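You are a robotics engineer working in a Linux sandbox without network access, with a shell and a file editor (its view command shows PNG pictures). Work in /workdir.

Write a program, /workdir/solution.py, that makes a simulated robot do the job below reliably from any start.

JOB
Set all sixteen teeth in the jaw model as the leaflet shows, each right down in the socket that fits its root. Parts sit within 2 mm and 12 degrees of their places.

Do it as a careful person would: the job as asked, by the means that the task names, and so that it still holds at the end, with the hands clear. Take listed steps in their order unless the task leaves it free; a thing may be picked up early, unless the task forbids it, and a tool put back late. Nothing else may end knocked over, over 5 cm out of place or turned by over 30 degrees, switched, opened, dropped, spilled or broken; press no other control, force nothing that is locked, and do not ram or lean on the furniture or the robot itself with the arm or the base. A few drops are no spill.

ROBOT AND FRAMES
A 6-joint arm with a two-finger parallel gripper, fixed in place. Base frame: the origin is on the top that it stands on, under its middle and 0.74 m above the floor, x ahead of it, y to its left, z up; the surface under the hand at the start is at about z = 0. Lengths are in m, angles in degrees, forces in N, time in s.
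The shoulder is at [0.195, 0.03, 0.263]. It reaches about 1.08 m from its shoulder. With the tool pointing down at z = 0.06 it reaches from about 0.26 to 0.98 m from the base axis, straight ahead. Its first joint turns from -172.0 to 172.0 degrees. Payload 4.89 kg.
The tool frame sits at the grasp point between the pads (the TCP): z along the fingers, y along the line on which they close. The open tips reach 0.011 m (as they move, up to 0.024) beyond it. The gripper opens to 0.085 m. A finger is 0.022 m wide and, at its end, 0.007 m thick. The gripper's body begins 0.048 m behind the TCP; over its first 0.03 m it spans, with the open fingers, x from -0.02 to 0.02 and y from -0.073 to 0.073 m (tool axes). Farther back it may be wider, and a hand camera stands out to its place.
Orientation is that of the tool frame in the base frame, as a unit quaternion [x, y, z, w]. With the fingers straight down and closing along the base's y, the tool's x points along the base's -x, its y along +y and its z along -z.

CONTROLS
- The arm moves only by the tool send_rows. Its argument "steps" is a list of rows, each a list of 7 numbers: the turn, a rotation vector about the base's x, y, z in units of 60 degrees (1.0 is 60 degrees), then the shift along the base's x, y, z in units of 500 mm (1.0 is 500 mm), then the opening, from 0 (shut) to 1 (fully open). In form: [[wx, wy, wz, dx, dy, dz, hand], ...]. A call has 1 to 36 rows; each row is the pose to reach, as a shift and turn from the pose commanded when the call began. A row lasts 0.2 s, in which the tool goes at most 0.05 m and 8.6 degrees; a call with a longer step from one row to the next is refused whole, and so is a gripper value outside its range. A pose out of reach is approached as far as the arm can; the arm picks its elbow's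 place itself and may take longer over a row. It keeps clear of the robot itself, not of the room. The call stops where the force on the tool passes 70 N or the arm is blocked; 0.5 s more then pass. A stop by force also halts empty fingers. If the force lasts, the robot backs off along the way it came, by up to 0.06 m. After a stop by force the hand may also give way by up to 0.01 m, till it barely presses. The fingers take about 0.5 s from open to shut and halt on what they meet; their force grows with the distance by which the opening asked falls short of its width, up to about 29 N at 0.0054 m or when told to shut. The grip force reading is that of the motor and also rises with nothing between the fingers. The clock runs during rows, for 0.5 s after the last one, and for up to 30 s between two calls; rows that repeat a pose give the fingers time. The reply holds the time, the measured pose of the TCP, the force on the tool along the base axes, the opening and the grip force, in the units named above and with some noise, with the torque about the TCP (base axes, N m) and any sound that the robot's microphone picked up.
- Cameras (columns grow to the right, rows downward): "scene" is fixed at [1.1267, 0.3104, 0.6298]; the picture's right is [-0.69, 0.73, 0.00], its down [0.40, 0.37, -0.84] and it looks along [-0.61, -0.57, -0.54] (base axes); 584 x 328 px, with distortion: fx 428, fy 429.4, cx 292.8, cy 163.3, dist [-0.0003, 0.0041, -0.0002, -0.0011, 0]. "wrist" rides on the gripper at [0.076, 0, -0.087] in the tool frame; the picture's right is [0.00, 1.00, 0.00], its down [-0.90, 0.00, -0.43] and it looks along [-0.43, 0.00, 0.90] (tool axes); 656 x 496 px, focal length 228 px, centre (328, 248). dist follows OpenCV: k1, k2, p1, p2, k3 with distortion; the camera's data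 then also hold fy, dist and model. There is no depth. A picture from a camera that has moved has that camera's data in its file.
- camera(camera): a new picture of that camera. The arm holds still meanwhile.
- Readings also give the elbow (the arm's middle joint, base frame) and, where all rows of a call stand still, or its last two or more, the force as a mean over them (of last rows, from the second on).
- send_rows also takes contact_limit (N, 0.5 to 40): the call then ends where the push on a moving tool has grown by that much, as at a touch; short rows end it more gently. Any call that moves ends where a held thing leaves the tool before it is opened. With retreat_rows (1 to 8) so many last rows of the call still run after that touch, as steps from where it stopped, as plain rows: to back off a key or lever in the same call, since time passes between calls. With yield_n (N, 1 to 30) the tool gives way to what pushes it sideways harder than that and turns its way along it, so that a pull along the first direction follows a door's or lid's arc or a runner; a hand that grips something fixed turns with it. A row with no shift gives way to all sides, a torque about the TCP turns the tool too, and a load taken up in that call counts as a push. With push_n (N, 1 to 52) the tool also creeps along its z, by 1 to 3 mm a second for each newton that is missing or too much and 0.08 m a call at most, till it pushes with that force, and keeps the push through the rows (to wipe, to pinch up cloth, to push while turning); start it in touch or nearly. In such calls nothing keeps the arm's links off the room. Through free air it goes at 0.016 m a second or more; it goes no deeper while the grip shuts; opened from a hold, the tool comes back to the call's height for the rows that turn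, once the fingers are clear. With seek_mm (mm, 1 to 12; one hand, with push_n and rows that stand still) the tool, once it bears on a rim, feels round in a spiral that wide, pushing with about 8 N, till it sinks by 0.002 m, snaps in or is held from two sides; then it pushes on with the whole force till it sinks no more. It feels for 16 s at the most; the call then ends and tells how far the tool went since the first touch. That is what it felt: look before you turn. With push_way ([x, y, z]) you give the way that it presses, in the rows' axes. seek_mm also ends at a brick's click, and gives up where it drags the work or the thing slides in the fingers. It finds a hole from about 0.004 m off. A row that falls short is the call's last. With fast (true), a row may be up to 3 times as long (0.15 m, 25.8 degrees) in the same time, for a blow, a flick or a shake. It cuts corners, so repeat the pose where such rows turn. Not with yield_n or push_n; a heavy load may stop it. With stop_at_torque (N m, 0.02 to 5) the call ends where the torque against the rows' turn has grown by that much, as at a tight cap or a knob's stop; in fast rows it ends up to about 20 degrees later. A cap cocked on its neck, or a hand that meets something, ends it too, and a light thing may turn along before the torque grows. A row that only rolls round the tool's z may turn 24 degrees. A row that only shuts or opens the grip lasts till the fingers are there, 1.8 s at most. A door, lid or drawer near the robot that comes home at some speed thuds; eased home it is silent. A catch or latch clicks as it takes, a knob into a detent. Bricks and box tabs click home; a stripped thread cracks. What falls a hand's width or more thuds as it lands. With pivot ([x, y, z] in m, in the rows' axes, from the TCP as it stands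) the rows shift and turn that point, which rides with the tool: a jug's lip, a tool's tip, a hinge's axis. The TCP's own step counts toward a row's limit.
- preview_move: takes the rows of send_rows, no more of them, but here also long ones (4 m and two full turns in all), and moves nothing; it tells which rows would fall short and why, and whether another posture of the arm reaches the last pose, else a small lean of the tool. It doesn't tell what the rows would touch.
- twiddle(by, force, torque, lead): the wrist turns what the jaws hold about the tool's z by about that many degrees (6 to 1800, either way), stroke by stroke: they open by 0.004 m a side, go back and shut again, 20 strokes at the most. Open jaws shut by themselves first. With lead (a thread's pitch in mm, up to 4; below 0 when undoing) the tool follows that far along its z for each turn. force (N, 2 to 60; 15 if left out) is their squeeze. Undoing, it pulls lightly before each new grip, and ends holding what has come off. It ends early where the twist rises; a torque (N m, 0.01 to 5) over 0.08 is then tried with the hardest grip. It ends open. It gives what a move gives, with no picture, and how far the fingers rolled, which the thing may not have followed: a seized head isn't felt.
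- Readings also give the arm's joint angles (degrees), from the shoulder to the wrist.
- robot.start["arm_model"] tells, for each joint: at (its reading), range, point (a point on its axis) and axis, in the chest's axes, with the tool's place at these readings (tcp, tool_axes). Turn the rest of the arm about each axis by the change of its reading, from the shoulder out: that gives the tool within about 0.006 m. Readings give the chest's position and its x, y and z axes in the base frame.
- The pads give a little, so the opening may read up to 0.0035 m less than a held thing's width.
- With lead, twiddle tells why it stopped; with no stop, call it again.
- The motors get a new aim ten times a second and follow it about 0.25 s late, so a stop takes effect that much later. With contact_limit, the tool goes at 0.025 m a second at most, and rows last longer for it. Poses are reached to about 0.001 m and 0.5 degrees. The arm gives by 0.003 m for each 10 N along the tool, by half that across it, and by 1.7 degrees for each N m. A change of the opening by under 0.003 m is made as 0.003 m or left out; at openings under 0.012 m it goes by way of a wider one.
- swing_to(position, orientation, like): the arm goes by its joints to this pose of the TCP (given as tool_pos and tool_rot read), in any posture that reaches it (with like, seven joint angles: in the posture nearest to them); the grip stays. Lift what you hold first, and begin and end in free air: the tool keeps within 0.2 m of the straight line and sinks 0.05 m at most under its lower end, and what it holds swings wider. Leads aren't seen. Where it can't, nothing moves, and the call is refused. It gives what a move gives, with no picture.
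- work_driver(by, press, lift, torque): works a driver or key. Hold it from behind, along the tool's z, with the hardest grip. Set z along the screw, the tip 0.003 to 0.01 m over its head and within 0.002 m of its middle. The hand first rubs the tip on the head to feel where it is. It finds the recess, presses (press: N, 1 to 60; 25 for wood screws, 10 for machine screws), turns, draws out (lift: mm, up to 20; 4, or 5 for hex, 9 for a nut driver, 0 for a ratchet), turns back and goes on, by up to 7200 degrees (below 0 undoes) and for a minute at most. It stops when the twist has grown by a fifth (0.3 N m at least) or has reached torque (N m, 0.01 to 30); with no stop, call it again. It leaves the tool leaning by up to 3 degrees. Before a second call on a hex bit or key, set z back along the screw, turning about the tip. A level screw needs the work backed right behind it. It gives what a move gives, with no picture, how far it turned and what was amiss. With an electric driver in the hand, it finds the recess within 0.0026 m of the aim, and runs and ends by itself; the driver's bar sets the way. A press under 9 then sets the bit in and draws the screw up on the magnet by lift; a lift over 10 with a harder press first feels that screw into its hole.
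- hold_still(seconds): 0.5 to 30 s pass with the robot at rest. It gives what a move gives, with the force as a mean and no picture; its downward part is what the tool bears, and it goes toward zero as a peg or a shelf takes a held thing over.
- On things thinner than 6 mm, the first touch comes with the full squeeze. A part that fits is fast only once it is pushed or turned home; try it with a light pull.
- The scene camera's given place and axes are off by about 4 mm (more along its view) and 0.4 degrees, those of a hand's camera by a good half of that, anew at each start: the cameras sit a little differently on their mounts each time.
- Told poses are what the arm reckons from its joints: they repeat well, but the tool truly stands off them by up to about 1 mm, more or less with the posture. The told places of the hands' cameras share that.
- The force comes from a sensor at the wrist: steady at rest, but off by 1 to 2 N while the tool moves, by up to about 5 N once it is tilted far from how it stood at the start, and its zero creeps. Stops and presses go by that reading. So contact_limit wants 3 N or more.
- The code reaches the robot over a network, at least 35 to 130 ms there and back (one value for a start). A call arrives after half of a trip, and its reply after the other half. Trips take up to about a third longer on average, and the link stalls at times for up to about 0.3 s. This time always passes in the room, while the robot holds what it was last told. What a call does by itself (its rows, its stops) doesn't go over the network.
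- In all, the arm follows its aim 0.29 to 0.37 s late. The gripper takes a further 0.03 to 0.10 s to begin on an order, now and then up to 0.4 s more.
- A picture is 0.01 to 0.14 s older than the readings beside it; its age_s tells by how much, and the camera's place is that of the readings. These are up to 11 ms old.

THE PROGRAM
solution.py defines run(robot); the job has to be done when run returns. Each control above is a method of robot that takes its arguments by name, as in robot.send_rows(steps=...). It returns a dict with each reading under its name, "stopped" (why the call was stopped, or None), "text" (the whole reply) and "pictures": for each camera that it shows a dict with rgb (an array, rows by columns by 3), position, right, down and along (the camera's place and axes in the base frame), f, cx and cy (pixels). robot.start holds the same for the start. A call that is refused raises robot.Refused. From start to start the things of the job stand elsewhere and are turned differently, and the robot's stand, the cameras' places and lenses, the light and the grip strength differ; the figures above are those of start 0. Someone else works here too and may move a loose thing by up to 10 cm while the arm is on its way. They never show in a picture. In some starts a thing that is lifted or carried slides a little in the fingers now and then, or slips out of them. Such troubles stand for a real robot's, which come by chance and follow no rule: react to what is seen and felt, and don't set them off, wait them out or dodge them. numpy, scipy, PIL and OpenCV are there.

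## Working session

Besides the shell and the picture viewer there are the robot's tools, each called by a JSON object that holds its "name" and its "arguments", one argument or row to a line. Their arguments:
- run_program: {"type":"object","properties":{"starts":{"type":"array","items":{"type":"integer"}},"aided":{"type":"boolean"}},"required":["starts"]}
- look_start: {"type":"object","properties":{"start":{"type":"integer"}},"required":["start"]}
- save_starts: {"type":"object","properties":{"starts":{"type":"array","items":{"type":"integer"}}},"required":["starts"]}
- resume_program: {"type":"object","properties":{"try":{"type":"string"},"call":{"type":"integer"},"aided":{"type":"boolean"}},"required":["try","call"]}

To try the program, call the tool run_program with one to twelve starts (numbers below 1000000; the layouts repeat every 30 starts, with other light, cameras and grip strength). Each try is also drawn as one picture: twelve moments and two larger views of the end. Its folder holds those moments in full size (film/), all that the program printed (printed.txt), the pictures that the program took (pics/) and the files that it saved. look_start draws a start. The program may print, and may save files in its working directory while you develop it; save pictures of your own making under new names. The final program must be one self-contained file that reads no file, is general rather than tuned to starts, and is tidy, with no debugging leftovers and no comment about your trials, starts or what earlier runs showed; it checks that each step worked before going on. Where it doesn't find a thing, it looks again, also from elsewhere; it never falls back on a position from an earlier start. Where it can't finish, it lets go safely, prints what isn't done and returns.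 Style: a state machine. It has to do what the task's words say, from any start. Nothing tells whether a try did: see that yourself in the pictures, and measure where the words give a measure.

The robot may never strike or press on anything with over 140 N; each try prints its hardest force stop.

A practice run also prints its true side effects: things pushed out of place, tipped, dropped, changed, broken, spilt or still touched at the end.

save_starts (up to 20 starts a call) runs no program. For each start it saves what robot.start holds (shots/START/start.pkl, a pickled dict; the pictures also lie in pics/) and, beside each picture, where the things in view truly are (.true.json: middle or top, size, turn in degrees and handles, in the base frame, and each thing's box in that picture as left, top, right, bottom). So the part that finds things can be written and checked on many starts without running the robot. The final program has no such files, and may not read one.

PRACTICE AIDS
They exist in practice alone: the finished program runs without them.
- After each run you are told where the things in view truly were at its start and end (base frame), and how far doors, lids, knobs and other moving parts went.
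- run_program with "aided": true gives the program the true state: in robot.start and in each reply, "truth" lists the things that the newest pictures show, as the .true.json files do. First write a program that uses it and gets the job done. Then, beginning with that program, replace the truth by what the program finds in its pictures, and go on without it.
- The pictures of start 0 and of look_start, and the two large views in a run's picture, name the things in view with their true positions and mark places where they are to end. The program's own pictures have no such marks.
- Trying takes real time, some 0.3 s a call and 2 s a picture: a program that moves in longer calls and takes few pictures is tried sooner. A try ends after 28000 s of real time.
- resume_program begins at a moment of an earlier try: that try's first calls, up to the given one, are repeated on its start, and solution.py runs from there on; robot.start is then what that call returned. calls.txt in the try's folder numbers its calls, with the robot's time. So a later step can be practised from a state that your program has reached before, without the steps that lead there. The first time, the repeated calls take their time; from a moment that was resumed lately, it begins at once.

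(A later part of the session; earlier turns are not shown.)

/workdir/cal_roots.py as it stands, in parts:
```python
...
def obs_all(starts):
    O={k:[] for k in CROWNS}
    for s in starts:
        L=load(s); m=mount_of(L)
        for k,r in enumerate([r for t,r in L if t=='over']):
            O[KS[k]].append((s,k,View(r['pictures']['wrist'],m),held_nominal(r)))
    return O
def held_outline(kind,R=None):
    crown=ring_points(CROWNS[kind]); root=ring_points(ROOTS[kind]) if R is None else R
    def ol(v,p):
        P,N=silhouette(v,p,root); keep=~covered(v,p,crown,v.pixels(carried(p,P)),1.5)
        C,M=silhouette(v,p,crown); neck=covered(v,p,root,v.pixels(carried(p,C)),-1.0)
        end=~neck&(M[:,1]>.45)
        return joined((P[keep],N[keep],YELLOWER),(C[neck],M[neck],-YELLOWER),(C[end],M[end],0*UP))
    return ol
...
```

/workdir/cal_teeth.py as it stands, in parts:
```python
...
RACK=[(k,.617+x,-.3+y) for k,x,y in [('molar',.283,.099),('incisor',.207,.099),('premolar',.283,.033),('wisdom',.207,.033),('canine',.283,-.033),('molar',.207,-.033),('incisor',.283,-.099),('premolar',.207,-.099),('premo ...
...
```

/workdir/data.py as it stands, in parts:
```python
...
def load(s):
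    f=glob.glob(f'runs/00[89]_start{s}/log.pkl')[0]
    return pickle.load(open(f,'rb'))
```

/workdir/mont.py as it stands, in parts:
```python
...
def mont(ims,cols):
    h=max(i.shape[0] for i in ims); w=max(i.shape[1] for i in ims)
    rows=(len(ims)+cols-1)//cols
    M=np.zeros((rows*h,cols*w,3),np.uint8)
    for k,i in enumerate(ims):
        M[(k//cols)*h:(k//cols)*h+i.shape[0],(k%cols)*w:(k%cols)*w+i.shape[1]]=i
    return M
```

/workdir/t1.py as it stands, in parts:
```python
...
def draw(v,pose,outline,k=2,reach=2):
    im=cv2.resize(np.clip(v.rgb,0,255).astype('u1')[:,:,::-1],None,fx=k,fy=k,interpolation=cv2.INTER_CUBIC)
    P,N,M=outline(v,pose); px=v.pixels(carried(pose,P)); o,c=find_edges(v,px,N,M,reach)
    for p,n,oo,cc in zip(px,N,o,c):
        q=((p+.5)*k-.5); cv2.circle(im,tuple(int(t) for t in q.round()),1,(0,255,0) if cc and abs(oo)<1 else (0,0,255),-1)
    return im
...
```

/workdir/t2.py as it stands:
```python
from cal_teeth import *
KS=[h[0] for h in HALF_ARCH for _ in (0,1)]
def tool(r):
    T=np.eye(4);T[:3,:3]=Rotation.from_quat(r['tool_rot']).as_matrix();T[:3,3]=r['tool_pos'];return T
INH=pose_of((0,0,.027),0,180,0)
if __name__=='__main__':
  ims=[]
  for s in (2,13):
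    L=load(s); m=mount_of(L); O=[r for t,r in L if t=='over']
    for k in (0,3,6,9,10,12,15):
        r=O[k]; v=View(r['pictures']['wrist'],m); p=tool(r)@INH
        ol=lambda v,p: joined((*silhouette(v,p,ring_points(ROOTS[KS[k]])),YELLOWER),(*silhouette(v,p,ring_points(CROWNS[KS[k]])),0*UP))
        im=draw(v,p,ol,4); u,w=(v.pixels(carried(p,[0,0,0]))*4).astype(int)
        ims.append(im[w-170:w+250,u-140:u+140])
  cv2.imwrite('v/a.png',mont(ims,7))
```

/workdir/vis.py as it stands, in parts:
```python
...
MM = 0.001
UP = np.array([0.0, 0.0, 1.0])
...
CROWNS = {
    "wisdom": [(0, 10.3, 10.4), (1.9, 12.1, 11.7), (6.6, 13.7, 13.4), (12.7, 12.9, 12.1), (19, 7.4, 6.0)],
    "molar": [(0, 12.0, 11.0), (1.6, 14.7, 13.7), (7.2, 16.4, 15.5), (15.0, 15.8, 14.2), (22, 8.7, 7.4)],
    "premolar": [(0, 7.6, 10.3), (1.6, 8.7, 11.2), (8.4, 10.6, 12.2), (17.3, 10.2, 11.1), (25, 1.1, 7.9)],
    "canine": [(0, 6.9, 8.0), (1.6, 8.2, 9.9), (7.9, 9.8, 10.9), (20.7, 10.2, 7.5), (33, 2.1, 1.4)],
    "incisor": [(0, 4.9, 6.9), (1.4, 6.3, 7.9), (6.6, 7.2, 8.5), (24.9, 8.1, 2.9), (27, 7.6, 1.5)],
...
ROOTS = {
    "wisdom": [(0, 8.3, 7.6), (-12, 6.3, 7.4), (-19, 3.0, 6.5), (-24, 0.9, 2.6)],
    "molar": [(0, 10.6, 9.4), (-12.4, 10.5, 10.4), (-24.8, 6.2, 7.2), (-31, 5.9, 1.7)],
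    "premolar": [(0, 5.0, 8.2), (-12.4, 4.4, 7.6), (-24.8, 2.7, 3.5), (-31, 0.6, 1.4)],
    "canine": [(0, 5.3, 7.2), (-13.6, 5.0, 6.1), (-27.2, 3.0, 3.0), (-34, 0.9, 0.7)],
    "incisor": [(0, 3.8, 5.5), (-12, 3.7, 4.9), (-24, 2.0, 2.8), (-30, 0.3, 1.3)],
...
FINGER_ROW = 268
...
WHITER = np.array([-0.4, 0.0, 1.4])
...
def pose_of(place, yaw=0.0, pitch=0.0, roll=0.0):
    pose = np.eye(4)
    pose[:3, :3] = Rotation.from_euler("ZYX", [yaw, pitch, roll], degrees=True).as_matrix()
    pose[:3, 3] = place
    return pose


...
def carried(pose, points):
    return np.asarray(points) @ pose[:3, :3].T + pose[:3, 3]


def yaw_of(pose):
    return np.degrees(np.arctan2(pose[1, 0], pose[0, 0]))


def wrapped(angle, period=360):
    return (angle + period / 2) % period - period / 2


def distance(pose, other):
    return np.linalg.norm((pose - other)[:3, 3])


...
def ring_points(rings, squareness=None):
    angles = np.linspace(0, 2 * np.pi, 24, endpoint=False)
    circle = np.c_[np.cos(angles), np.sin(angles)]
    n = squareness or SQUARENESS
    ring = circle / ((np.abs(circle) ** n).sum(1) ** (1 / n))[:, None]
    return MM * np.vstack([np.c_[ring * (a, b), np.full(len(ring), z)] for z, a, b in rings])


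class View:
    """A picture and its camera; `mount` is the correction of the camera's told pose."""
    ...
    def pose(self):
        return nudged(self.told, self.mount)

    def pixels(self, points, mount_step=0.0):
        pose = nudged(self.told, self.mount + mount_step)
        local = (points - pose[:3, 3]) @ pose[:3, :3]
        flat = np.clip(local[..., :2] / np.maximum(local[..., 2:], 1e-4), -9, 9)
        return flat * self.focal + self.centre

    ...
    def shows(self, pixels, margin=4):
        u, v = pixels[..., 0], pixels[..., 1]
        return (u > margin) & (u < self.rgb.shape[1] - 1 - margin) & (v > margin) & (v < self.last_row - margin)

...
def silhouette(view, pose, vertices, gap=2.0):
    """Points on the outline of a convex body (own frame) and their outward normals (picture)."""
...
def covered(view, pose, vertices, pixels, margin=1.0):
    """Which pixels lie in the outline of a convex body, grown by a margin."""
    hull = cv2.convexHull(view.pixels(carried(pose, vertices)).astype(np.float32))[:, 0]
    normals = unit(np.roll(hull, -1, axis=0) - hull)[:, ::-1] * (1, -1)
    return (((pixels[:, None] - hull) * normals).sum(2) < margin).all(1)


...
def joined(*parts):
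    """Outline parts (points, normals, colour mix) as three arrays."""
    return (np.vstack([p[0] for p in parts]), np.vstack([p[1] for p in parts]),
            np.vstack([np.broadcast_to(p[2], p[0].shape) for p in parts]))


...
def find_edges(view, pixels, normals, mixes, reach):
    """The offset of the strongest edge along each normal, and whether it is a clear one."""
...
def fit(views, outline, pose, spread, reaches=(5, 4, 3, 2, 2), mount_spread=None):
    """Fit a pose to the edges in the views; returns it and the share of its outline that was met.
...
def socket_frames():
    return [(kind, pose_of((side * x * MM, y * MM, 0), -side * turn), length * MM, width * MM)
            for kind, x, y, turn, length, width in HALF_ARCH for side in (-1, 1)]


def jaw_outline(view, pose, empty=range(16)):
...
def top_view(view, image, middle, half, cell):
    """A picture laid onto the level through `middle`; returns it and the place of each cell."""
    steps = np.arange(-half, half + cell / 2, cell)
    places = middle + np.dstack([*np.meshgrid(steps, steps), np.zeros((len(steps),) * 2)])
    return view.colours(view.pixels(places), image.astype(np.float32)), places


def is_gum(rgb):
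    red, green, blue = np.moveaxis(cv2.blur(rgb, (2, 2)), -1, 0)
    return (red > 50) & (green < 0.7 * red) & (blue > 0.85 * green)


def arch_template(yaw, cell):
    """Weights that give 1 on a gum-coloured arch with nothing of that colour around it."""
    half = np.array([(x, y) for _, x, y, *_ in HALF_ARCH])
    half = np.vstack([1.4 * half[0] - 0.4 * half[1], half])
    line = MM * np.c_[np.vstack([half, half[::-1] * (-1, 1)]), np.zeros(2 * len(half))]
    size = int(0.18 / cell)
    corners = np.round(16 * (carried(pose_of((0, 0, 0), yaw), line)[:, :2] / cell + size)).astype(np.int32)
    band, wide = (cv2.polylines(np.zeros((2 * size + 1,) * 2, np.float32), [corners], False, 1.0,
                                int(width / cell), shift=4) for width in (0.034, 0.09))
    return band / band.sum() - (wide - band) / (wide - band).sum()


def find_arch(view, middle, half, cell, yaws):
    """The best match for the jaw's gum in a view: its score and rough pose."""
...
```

View /workdir/v/a.png

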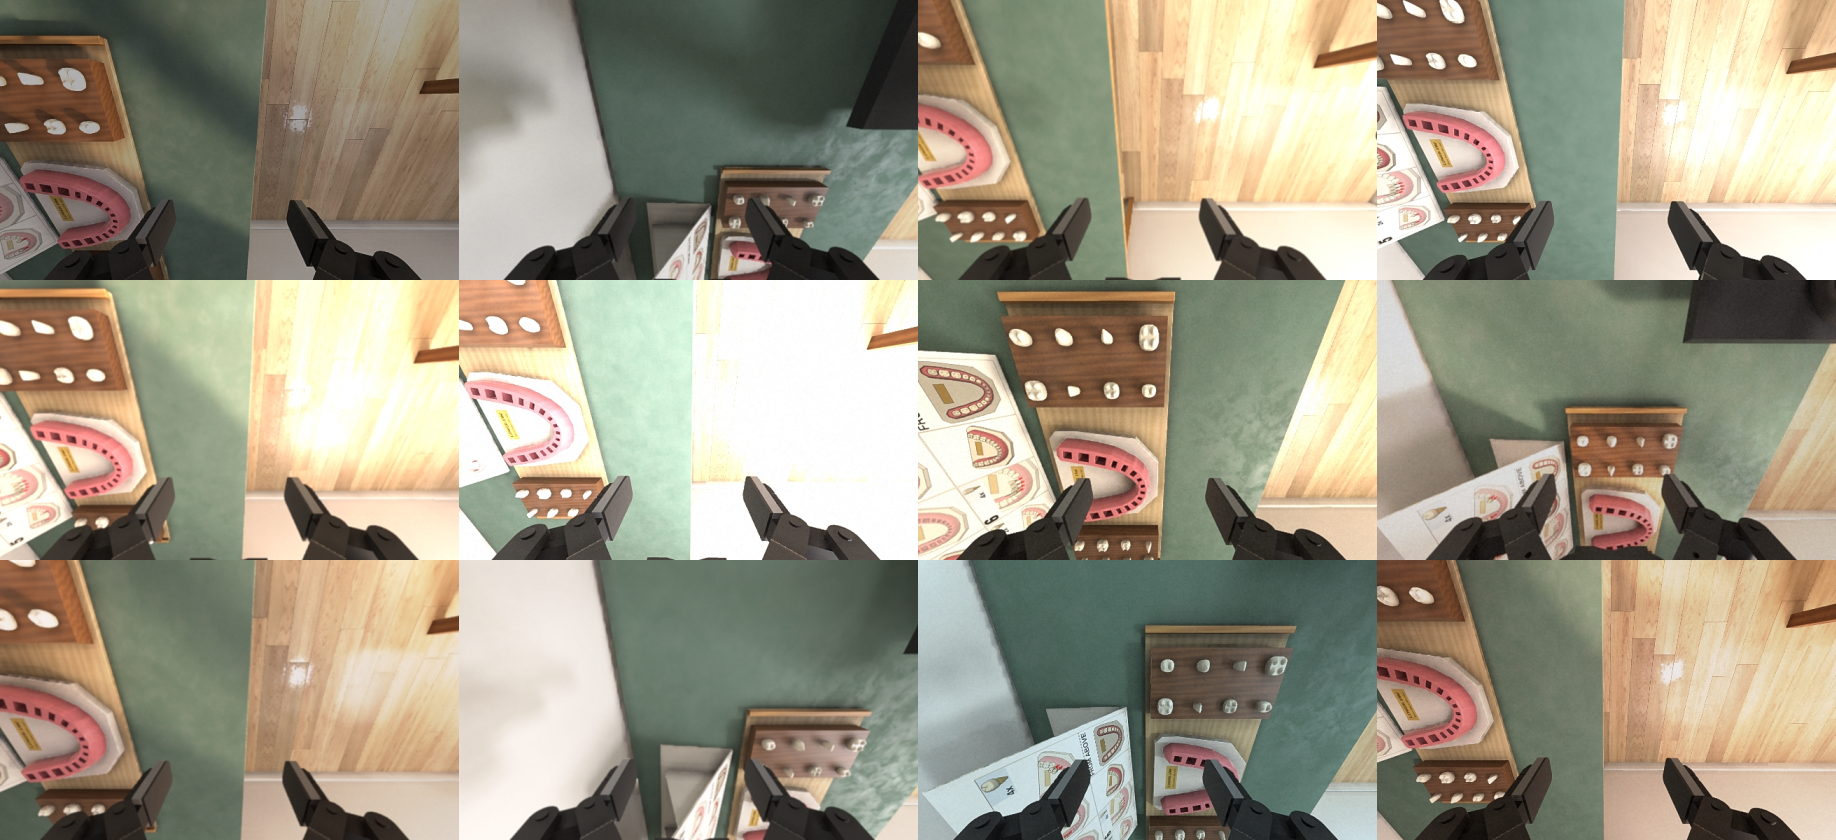

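```bash
cd /workdir
python3 - <<'EOF'
s=open('vis.py').read()
a=s.index('def is_gum'); b=s.index('def arch_template')
s=s[:a]+'''def pinkness(rgb):
    red, green, blue = np.moveaxis(cv2.blur(rgb, (2, 2)), -1, 0)
    return np.clip(9 * (red + blue - 2 * green) / (red + green + blue + 30), 0, 1) * (blue > 0.85 * green)


'''+s[b:].replace('is_gum(','pinkness(')
s+='''

def on_plate(jaw, place):
    x, y = np.abs(carried(np.linalg.inv(jaw), place)[:2])
    return max(x, y) < 0.135


def bright_spots(views, middle, half):
    """Places on a level where all views that show them have a crown-sized bright spot."""
    cell = 2 * MM
    ring = cv2.circle(np.zeros((25, 25), np.uint8), (12, 12), 12, 1)
    contrasts = []
    for view in views:
        blue, places = top_view(view, view.rgb[..., 2], middle, half, cell)
        blue = np.log(cv2.GaussianBlur(blue, (0, 0), 1.5) + 20)
        contrasts.append(np.where(view.shows(view.pixels(places)), blue - cv2.dilate(blue, ring), np.inf))
    contrast = np.min(contrasts, axis=0)
    count, _, stats, centres = cv2.connectedComponentsWithStats(((contrast > 0.08) & (contrast < np.inf)).astype(np.uint8))
    return [places[0, 0] + cell * np.r_[centres[k], 0] for k in range(1, count) if stats[k, cv2.CC_STAT_AREA] >= 4]


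def row_yaw(places):
    """The teeth's yaw in the racks: across the line from each to its nearest neighbour."""
    gaps = np.array([min((other - place for other in places if other is not place), key=np.linalg.norm)
                     for place in places])
    doubled = 2 * np.arctan2(gaps[:, 1], gaps[:, 0]) + np.pi
    rough = np.angle(np.exp(1j * doubled).sum())
    return np.degrees(rough + np.median(wrapped(doubled - rough, 2 * np.pi))) / 2


def crown_outline(kind):
    crown = ring_points(CROWNS[kind])
    return lambda view, pose: joined((*silhouette(view, pose, crown), WHITER))


def identify(views, pose):
    """The kind of upright tooth that fits best near a pose: share of outline met, kind, pose."""
    fits = [(kind, *fit(views, crown_outline(kind), pose, (4, 4, 1, 0, 0, 0), (8, 6, 4, 3, 2))) for kind in CROWNS]
    return max(((met, kind, found) for kind, found, met in fits), key=lambda match: match[0])
'''
open('vis.py','w').write(s)
EOF
cat > t9.py <<'EOF'
from t2 import *
import time
for s in range(15,21):
    L=pickle.load(open(f'runs/010_start{s}/log.pkl','rb')); m=np.zeros(6)
    V=[View(r['pictures']['wrist'],m,last_row=FINGER_ROW) for t,r in L]
    sc,jaw=find_arch(V[0],J0[:3,3]+(.02,.02,0),.25,.003,np.arange(-30,31,2))
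    print(s,round(sc,2),((jaw-J0)[:2,3]*1000).round(1),round(yaw_of(jaw)),end=' | ')
    jaw,met=max((fit(V[:1],jaw_outline,jaw@pose_of((0,y,0),a),(8,8,0,0,0,4),(5,4,3,2)) for a in (-6,0,6) for y in (-.006,0,.006)),key=lambda f:f[1])
    print(round(met,2),((jaw-J0)[:2,3]*1000).round(1),round(yaw_of(jaw),1),end=' | ')
    jaw,met=fit(V[:6],jaw_outline,jaw,[20,20,20,0,0,5],(10,8,6,5,4,3,2,2),[3,3,4,.3,.3,.3])
    print(round(met,2),((jaw-J0)[:3,3]*1000).round(1),round(yaw_of(jaw),1),(m[:3]*1000).round(1))
    mid=jaw[:3,3]-.008*UP
    T=np.array([(a,b) for k,a,b in RACK])
    for name,vs in (('far',V[:1]),('near',V[6:])):
        S=[p for p in bright_spots(vs,mid,.45) if not on_plate(jaw,p)]
        D=np.linalg.norm(np.array(S)[:,None,:2]-T,axis=2)*1000
        print('   ',name,len(S),(D.min(0)<12).sum(),D.min(0).max().round(1),round(row_yaw(S),1),[S[i][:2].round(2) for i in np.flatnonzero(D.min(1)>12)])
    t=time.time(); R=[identify(V[6:],pose_of(p-.012*UP,row_yaw(S))) for p in S]
    ok=[(r,RACK[D[i].argmin()]) for i,r in enumerate(R) if D[i].min()<12]
    E=np.array([r[2][:3,3]-(t[1],t[2],.045) for r,t in ok])*1000
    print('    kinds',sum(r[1]==t[0] for r,t in ok),np.min([r[0] for r,t in ok]).round(2),E.mean(0),np.abs(E).max(0),'false',[round(r[0],2) for i,r in enumerate(R) if D[i].min()>12],round(time.time()-t,1))
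EOF
python3 t9.py
```

```text
15 0.79 [ 1. -2.] 0 | 0.96 [1.  0.7] -0.3 | 0.96 [ 0.3 -0.3 -0.6] -0.1 [-1.   1.1  1.7]
    far 16 16 5.3 1.3 []
    near 11 11 100.3 0.6 []
    kinds 11 0.78 [ 0.2  -0.4  -0.48] [0.4  0.63 0.8 ] false [] 0.8
16 0.77 [4. 1.] -2 | 0.88 [2.4 2.7] -0.4 | 0.95 [ 0.5  1.1 -0. ] 0.0 [-1.9 -1.2  2.9]
    far 16 16 4.9 1.3 []
    near 11 11 99.6 0.7 []
    kinds 11 0.91 [0.44 1.23 0.15] [0.67 1.43 0.92] false [] 0.8
17 0.78 [-2. -2.] 0 | 0.86 [-3.1 -2.7] 0.2 | 0.94 [-0.3  0.4  0.8] 0.0 [ 1.  -4.1  0.2]
    far 16 16 4.8 1.1 []
    near 12 11 100.1 0.1 [array([ 0.72, -0.51])]
    kinds 11 0.77 [-0.27  0.29  0.65] [0.55 0.67 1.81] false [np.float64(0.37)] 0.8
18 0.51 [  1. -11.] 0 | 0.97 [-0.1  1.6] -0.3 | 0.84 [0.1 0.1 0.5] -0.0 [ 0.4  2.9 -0.2]
    far 16 16 2.8 0.7 []
    near 9 9 101.2 0.2 []
    kinds 9 0.94 [-0.01 -0.01  1.28] [0.24 0.52 1.66] false [] 0.7
19 0.86 [ 1. -5.] 0 | 1.0 [ 0.7 -1.9] 0.0 | 0.99 [ 0.7 -0.3 -0.1] 0.0 [ 1.3 -1.2 -0.3]
    far 16 16 5.4 0.9 []
    near 10 10 100.0 0.4 []
    kinds 10 0.86 [ 0.56 -0.39 -0.04] [0.76 0.52 0.48] false [] 0.9
20 0.84 [-2. -5.] 0 | 0.98 [-2.4 -0.6] 0.1 | 0.97 [ 0.1  0.2 -0.4] -0.0 [ 1.  -1.2 -0.6]
    far 16 16 4.2 0.7 []
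    near 12 11 100.4 0.8 []
    kinds 11 0.51 [ 0.28  0.42 -0.68] [3.38 4.46 0.96] false [] 0.9/workdir/vis.py:144: RuntimeWarning: invalid value encountered in divide
  share = ((at - run[side]) / (run[side + 1] - run[side]))[:, None]
```

```bash
cd /workdir && cat > t5.py <<'EOF'
from cal_roots import *
O=obs_all(range(2,15)); ims=[]
for kind in CROWNS:
    E=[]; tip=np.array([0,0,ROOTS[kind][-1][0]*MM])
    for s,k,v,p0 in O[kind]:
        p,met=fit([v],held_outline(kind),p0,[1.5,.7,1.5,3,5,0],(8,6,4,3,2,2))
        d=np.linalg.inv(p0)@p; rv=np.degrees(Rotation.from_matrix(d[:3,:3]).as_rotvec())
        e=[*(d[:3,3]*1000),*rv[:2],*(carried(d,tip)-tip)[:2]*1000,met]; E.append(e)
        if (s,k) in [(9,0),(9,3),(9,13),(12,4),(14,2),(14,10),(14,12)]:
            print('  ',s,k,np.round(e,1)); im=draw(v,p,held_outline(kind),4); u,w=(v.pixels(carried(p0,[0,0,0]))*4).astype(int); ims.append(im[w-150:w+220,u-130:u+130])
    print(kind,np.median(E,0),np.std(E,0),np.min(E,0)[-1].round(2))
cv2.imwrite('v/a.png',mont(ims,7))
EOF
python3 t5.py
```

```text
   9 0 [0.4 0.2 1.1 1.1 0.1 0.4 0.7 0.8]
wisdom [-0.07 -0.04  0.05 -0.07  0.19 -0.13 -0.04  0.76] [0.49 0.18 0.55 0.62 0.4  0.51 0.29 0.08] 0.61
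   9 3 [0.6 0.7 2.3 4.6 0.7 0.2 3.1 0.9]
   12 4 [ 0.1 -0.5  1.2 -3.6  0.4 -0.1 -2.4  0.6]
   14 2 [-0.   0.7  0.5  3.8  0.3 -0.2  2.7  0.7]
molar [-0.05  0.06  0.52  0.27  0.43 -0.25  0.2   0.81] [0.41 0.22 0.56 1.   0.67 0.61 0.71 0.11] 0.5
premolar [ 0.15 -0.04 -0.19  0.12  0.07  0.11  0.05  0.9 ] [0.61 0.23 0.68 0.47 0.7  0.67 0.35 0.08] 0.61
   14 10 [ 0.3 -0.4 -0.  -4.8 -0.3  0.5 -3.3  1. ]
canine [ 0.12  0.06 -0.43  0.01 -0.3   0.34  0.09  0.95] [0.35 0.18 0.31 0.96 0.44 0.48 0.68 0.04] 0.85
   9 13 [ 0.4  0.4  1.   2.5 -1.2  1.   1.7  0.9]
   14 12 [ 1.4 -0.3  0.6 -3.9 -3.   2.9 -2.3  1. ]
incisor [-0.01  0.02 -0.21  0.08 -0.67  0.25  0.02  0.98] [0.4  0.24 0.4  0.7  0.48 0.54 0.49 0.03] 0.9
```

View /workdir/v/a.png

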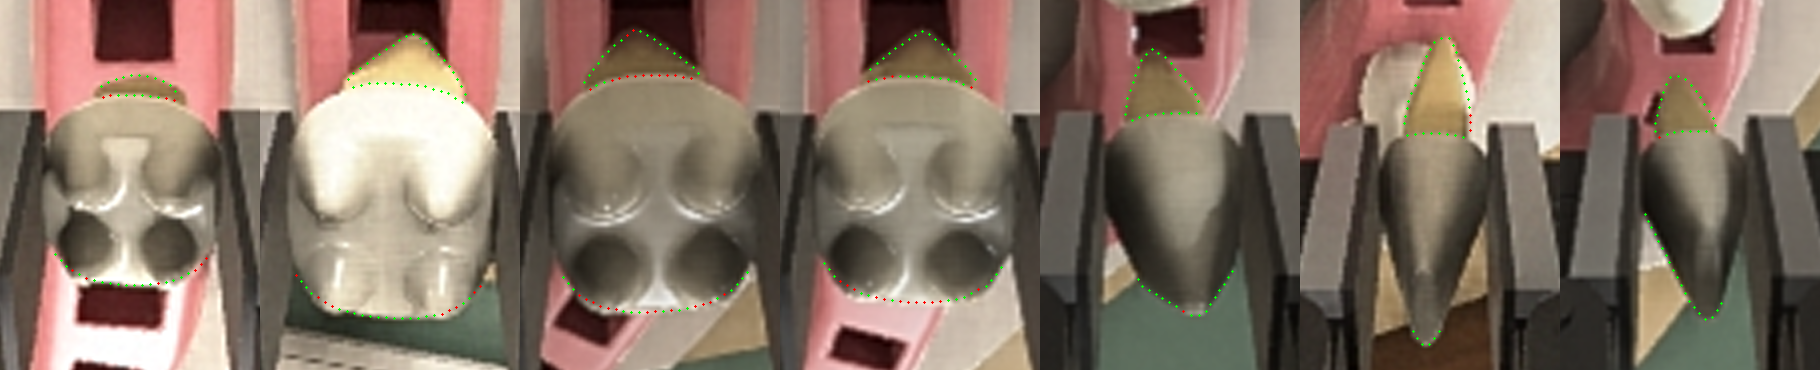

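```bash
cd /workdir && cat > t10.py <<'EOF'
from t2 import *
FR=socket_frames(); E={k:[] for k in range(16)}; W={k:[] for k in range(16)}; rng=np.random.default_rng(0); Z=[]
def seat_outline(k,seated):
    crown=ring_points(CROWNS[KS[k]])
    def ol(v,p):
        P,N=silhouette(v,p,crown); px=v.pixels(carried(p,P)); keep=np.ones(len(P),bool)
        for j in seated:
            if j!=k and distance(FR[j][1],FR[k][1])<.04: keep&=~covered(v,JAW@FR[j][1],ring_points(CROWNS[KS[j]]),px,1.5)
        return joined((P[keep],N[keep],GREENER))
    return ol
GREENER=np.array([-.6,1.6,0])
for s in (2,3,5,8,11,12,13):
    L=load(s); m=np.zeros(6); V=[View(r['pictures']['wrist'],m,last_row=FINGER_ROW) for t,r in L[:5]]
    JAW,met=fit(V,jaw_outline,J0,[20,20,20,0,0,5],(6,6,5,4,3,2,2),[3,3,4,.3,.3,.3])
    for k,r in enumerate([r for t,r in L if t=='over']):
        v=View(r['pictures']['wrist'],m,last_row=FINGER_ROW); ol=lambda v,p: jaw_outline(v,p,range(k,16))
        p,met=fit([v],ol,JAW,(2,2,0,0,0,1),(6,4,3,2))
        E[k].append([*((p-JAW)@FR[k][1])[:2,3]*1000,met])
        a=rng.uniform(0,6.3); p,met=fit([v],ol,JAW@pose_of((.015*np.cos(a),.015*np.sin(a),0)),(2,2,0,0,0,1),(6,4,3,2)); W[k].append(met)
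    V=[View(r['pictures']['wrist'],m,last_row=FINGER_ROW) for t,r in L if t=='end']
    z=[]
    for k in range(16):
        p,met=fit(V,seat_outline(k,range(16)),JAW@FR[k][1]@pose_of((0,0,.002)),(.5,.5,4,0,0,0),(5,4,3,2)); z.append(((p-JAW)[2,3]*1000,met))
    Z.append(z)
for k in range(16): e=np.array(E[k]); print(k,e[:,:2].mean(0),np.abs(e[:,:2]).max(0),e[:,2].min().round(2),'wrong',np.max(W[k]).round(2))
Z=np.array(Z); print(Z[...,0].mean(0));print(np.abs(Z[...,0]).max(0)); print(Z[...,1].min(0))
ims=[]
for v in V:
    im=cv2.resize(np.clip(v.rgb,0,255).astype('u1')[:,:,::-1],None,fx=3,fy=3,interpolation=cv2.INTER_CUBIC)
    for k in range(16):
        p=JAW@FR[k][1]; P,N,M=seat_outline(k,range(16))(v,p); px=v.pixels(carried(p,P)); o,c=find_edges(v,px,N,M,2)
        for q,oo,cc in zip(px,o,c): cv2.circle(im,tuple(int(t) for t in ((q+.5)*3-.5).round()),1,(0,255,0) if cc and abs(oo)<1 else (255,0,0),-1)
    ims.append(im[100:950,520:1450])
cv2.imwrite('v/a.png',mont(ims,2))
EOF
python3 t10.py
```

```text
0 [ 0.28 -0.04] [0.53 0.32] 0.52 wrong 0.3
1 [-0.05 -0.09] [0.21 0.38] 0.77 wrong 0.2
2 [0.08 0.05] [0.23 0.32] 0.44 wrong 0.25
3 [ 0.12 -0.12] [0.35 0.79] 0.81 wrong 0.16
4 [-0.07 -0.18] [0.36 0.55] 0.44 wrong 0.29
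5 [ 0.13 -0.09] [0.33 0.54] 0.8 wrong 0.1
6 [-0.03 -0.08] [0.33 0.36] 0.55 wrong 0.18
7 [ 0.14 -0.01] [0.28 0.34] 0.77 wrong 0.11
8 [-0.01 -0.16] [0.29 0.36] 0.53 wrong 0.4
9 [-0.04 -0.04] [0.35 0.39] 0.77 wrong 0.15
10 [-0.14 -0.23] [0.35 0.57] 0.52 wrong 0.4
11 [0.06 0.1 ] [0.13 0.21] 0.71 wrong 0.2
12 [-0.14 -0.29] [0.47 0.45] 0.57 wrong 0.28
13 [ 0.   -0.04] [0.32 0.2 ] 0.64 wrong 0.25
14 [-0.15 -0.1 ] [0.39 0.3 ] 0.6 wrong 0.36
15 [-0.22 -0.05] [0.55 0.34] 0.6 wrong 0.26
[ 0.31  2.    0.59  2.    0.35  0.55  0.04  0.39 -0.12  0.74 -0.26 -0.    0.03  0.34  0.13  0.31]
[0.6  2.   0.97 2.   0.66 1.29 0.39 1.08 0.52 1.2  0.7  0.52 0.53 0.8  0.62 0.8 ]
[0.95 0.   1.   0.   0.98 1.   0.99 0.96 1.   1.   1.   0.96 0.86 0.77 0.9  0.83]
```

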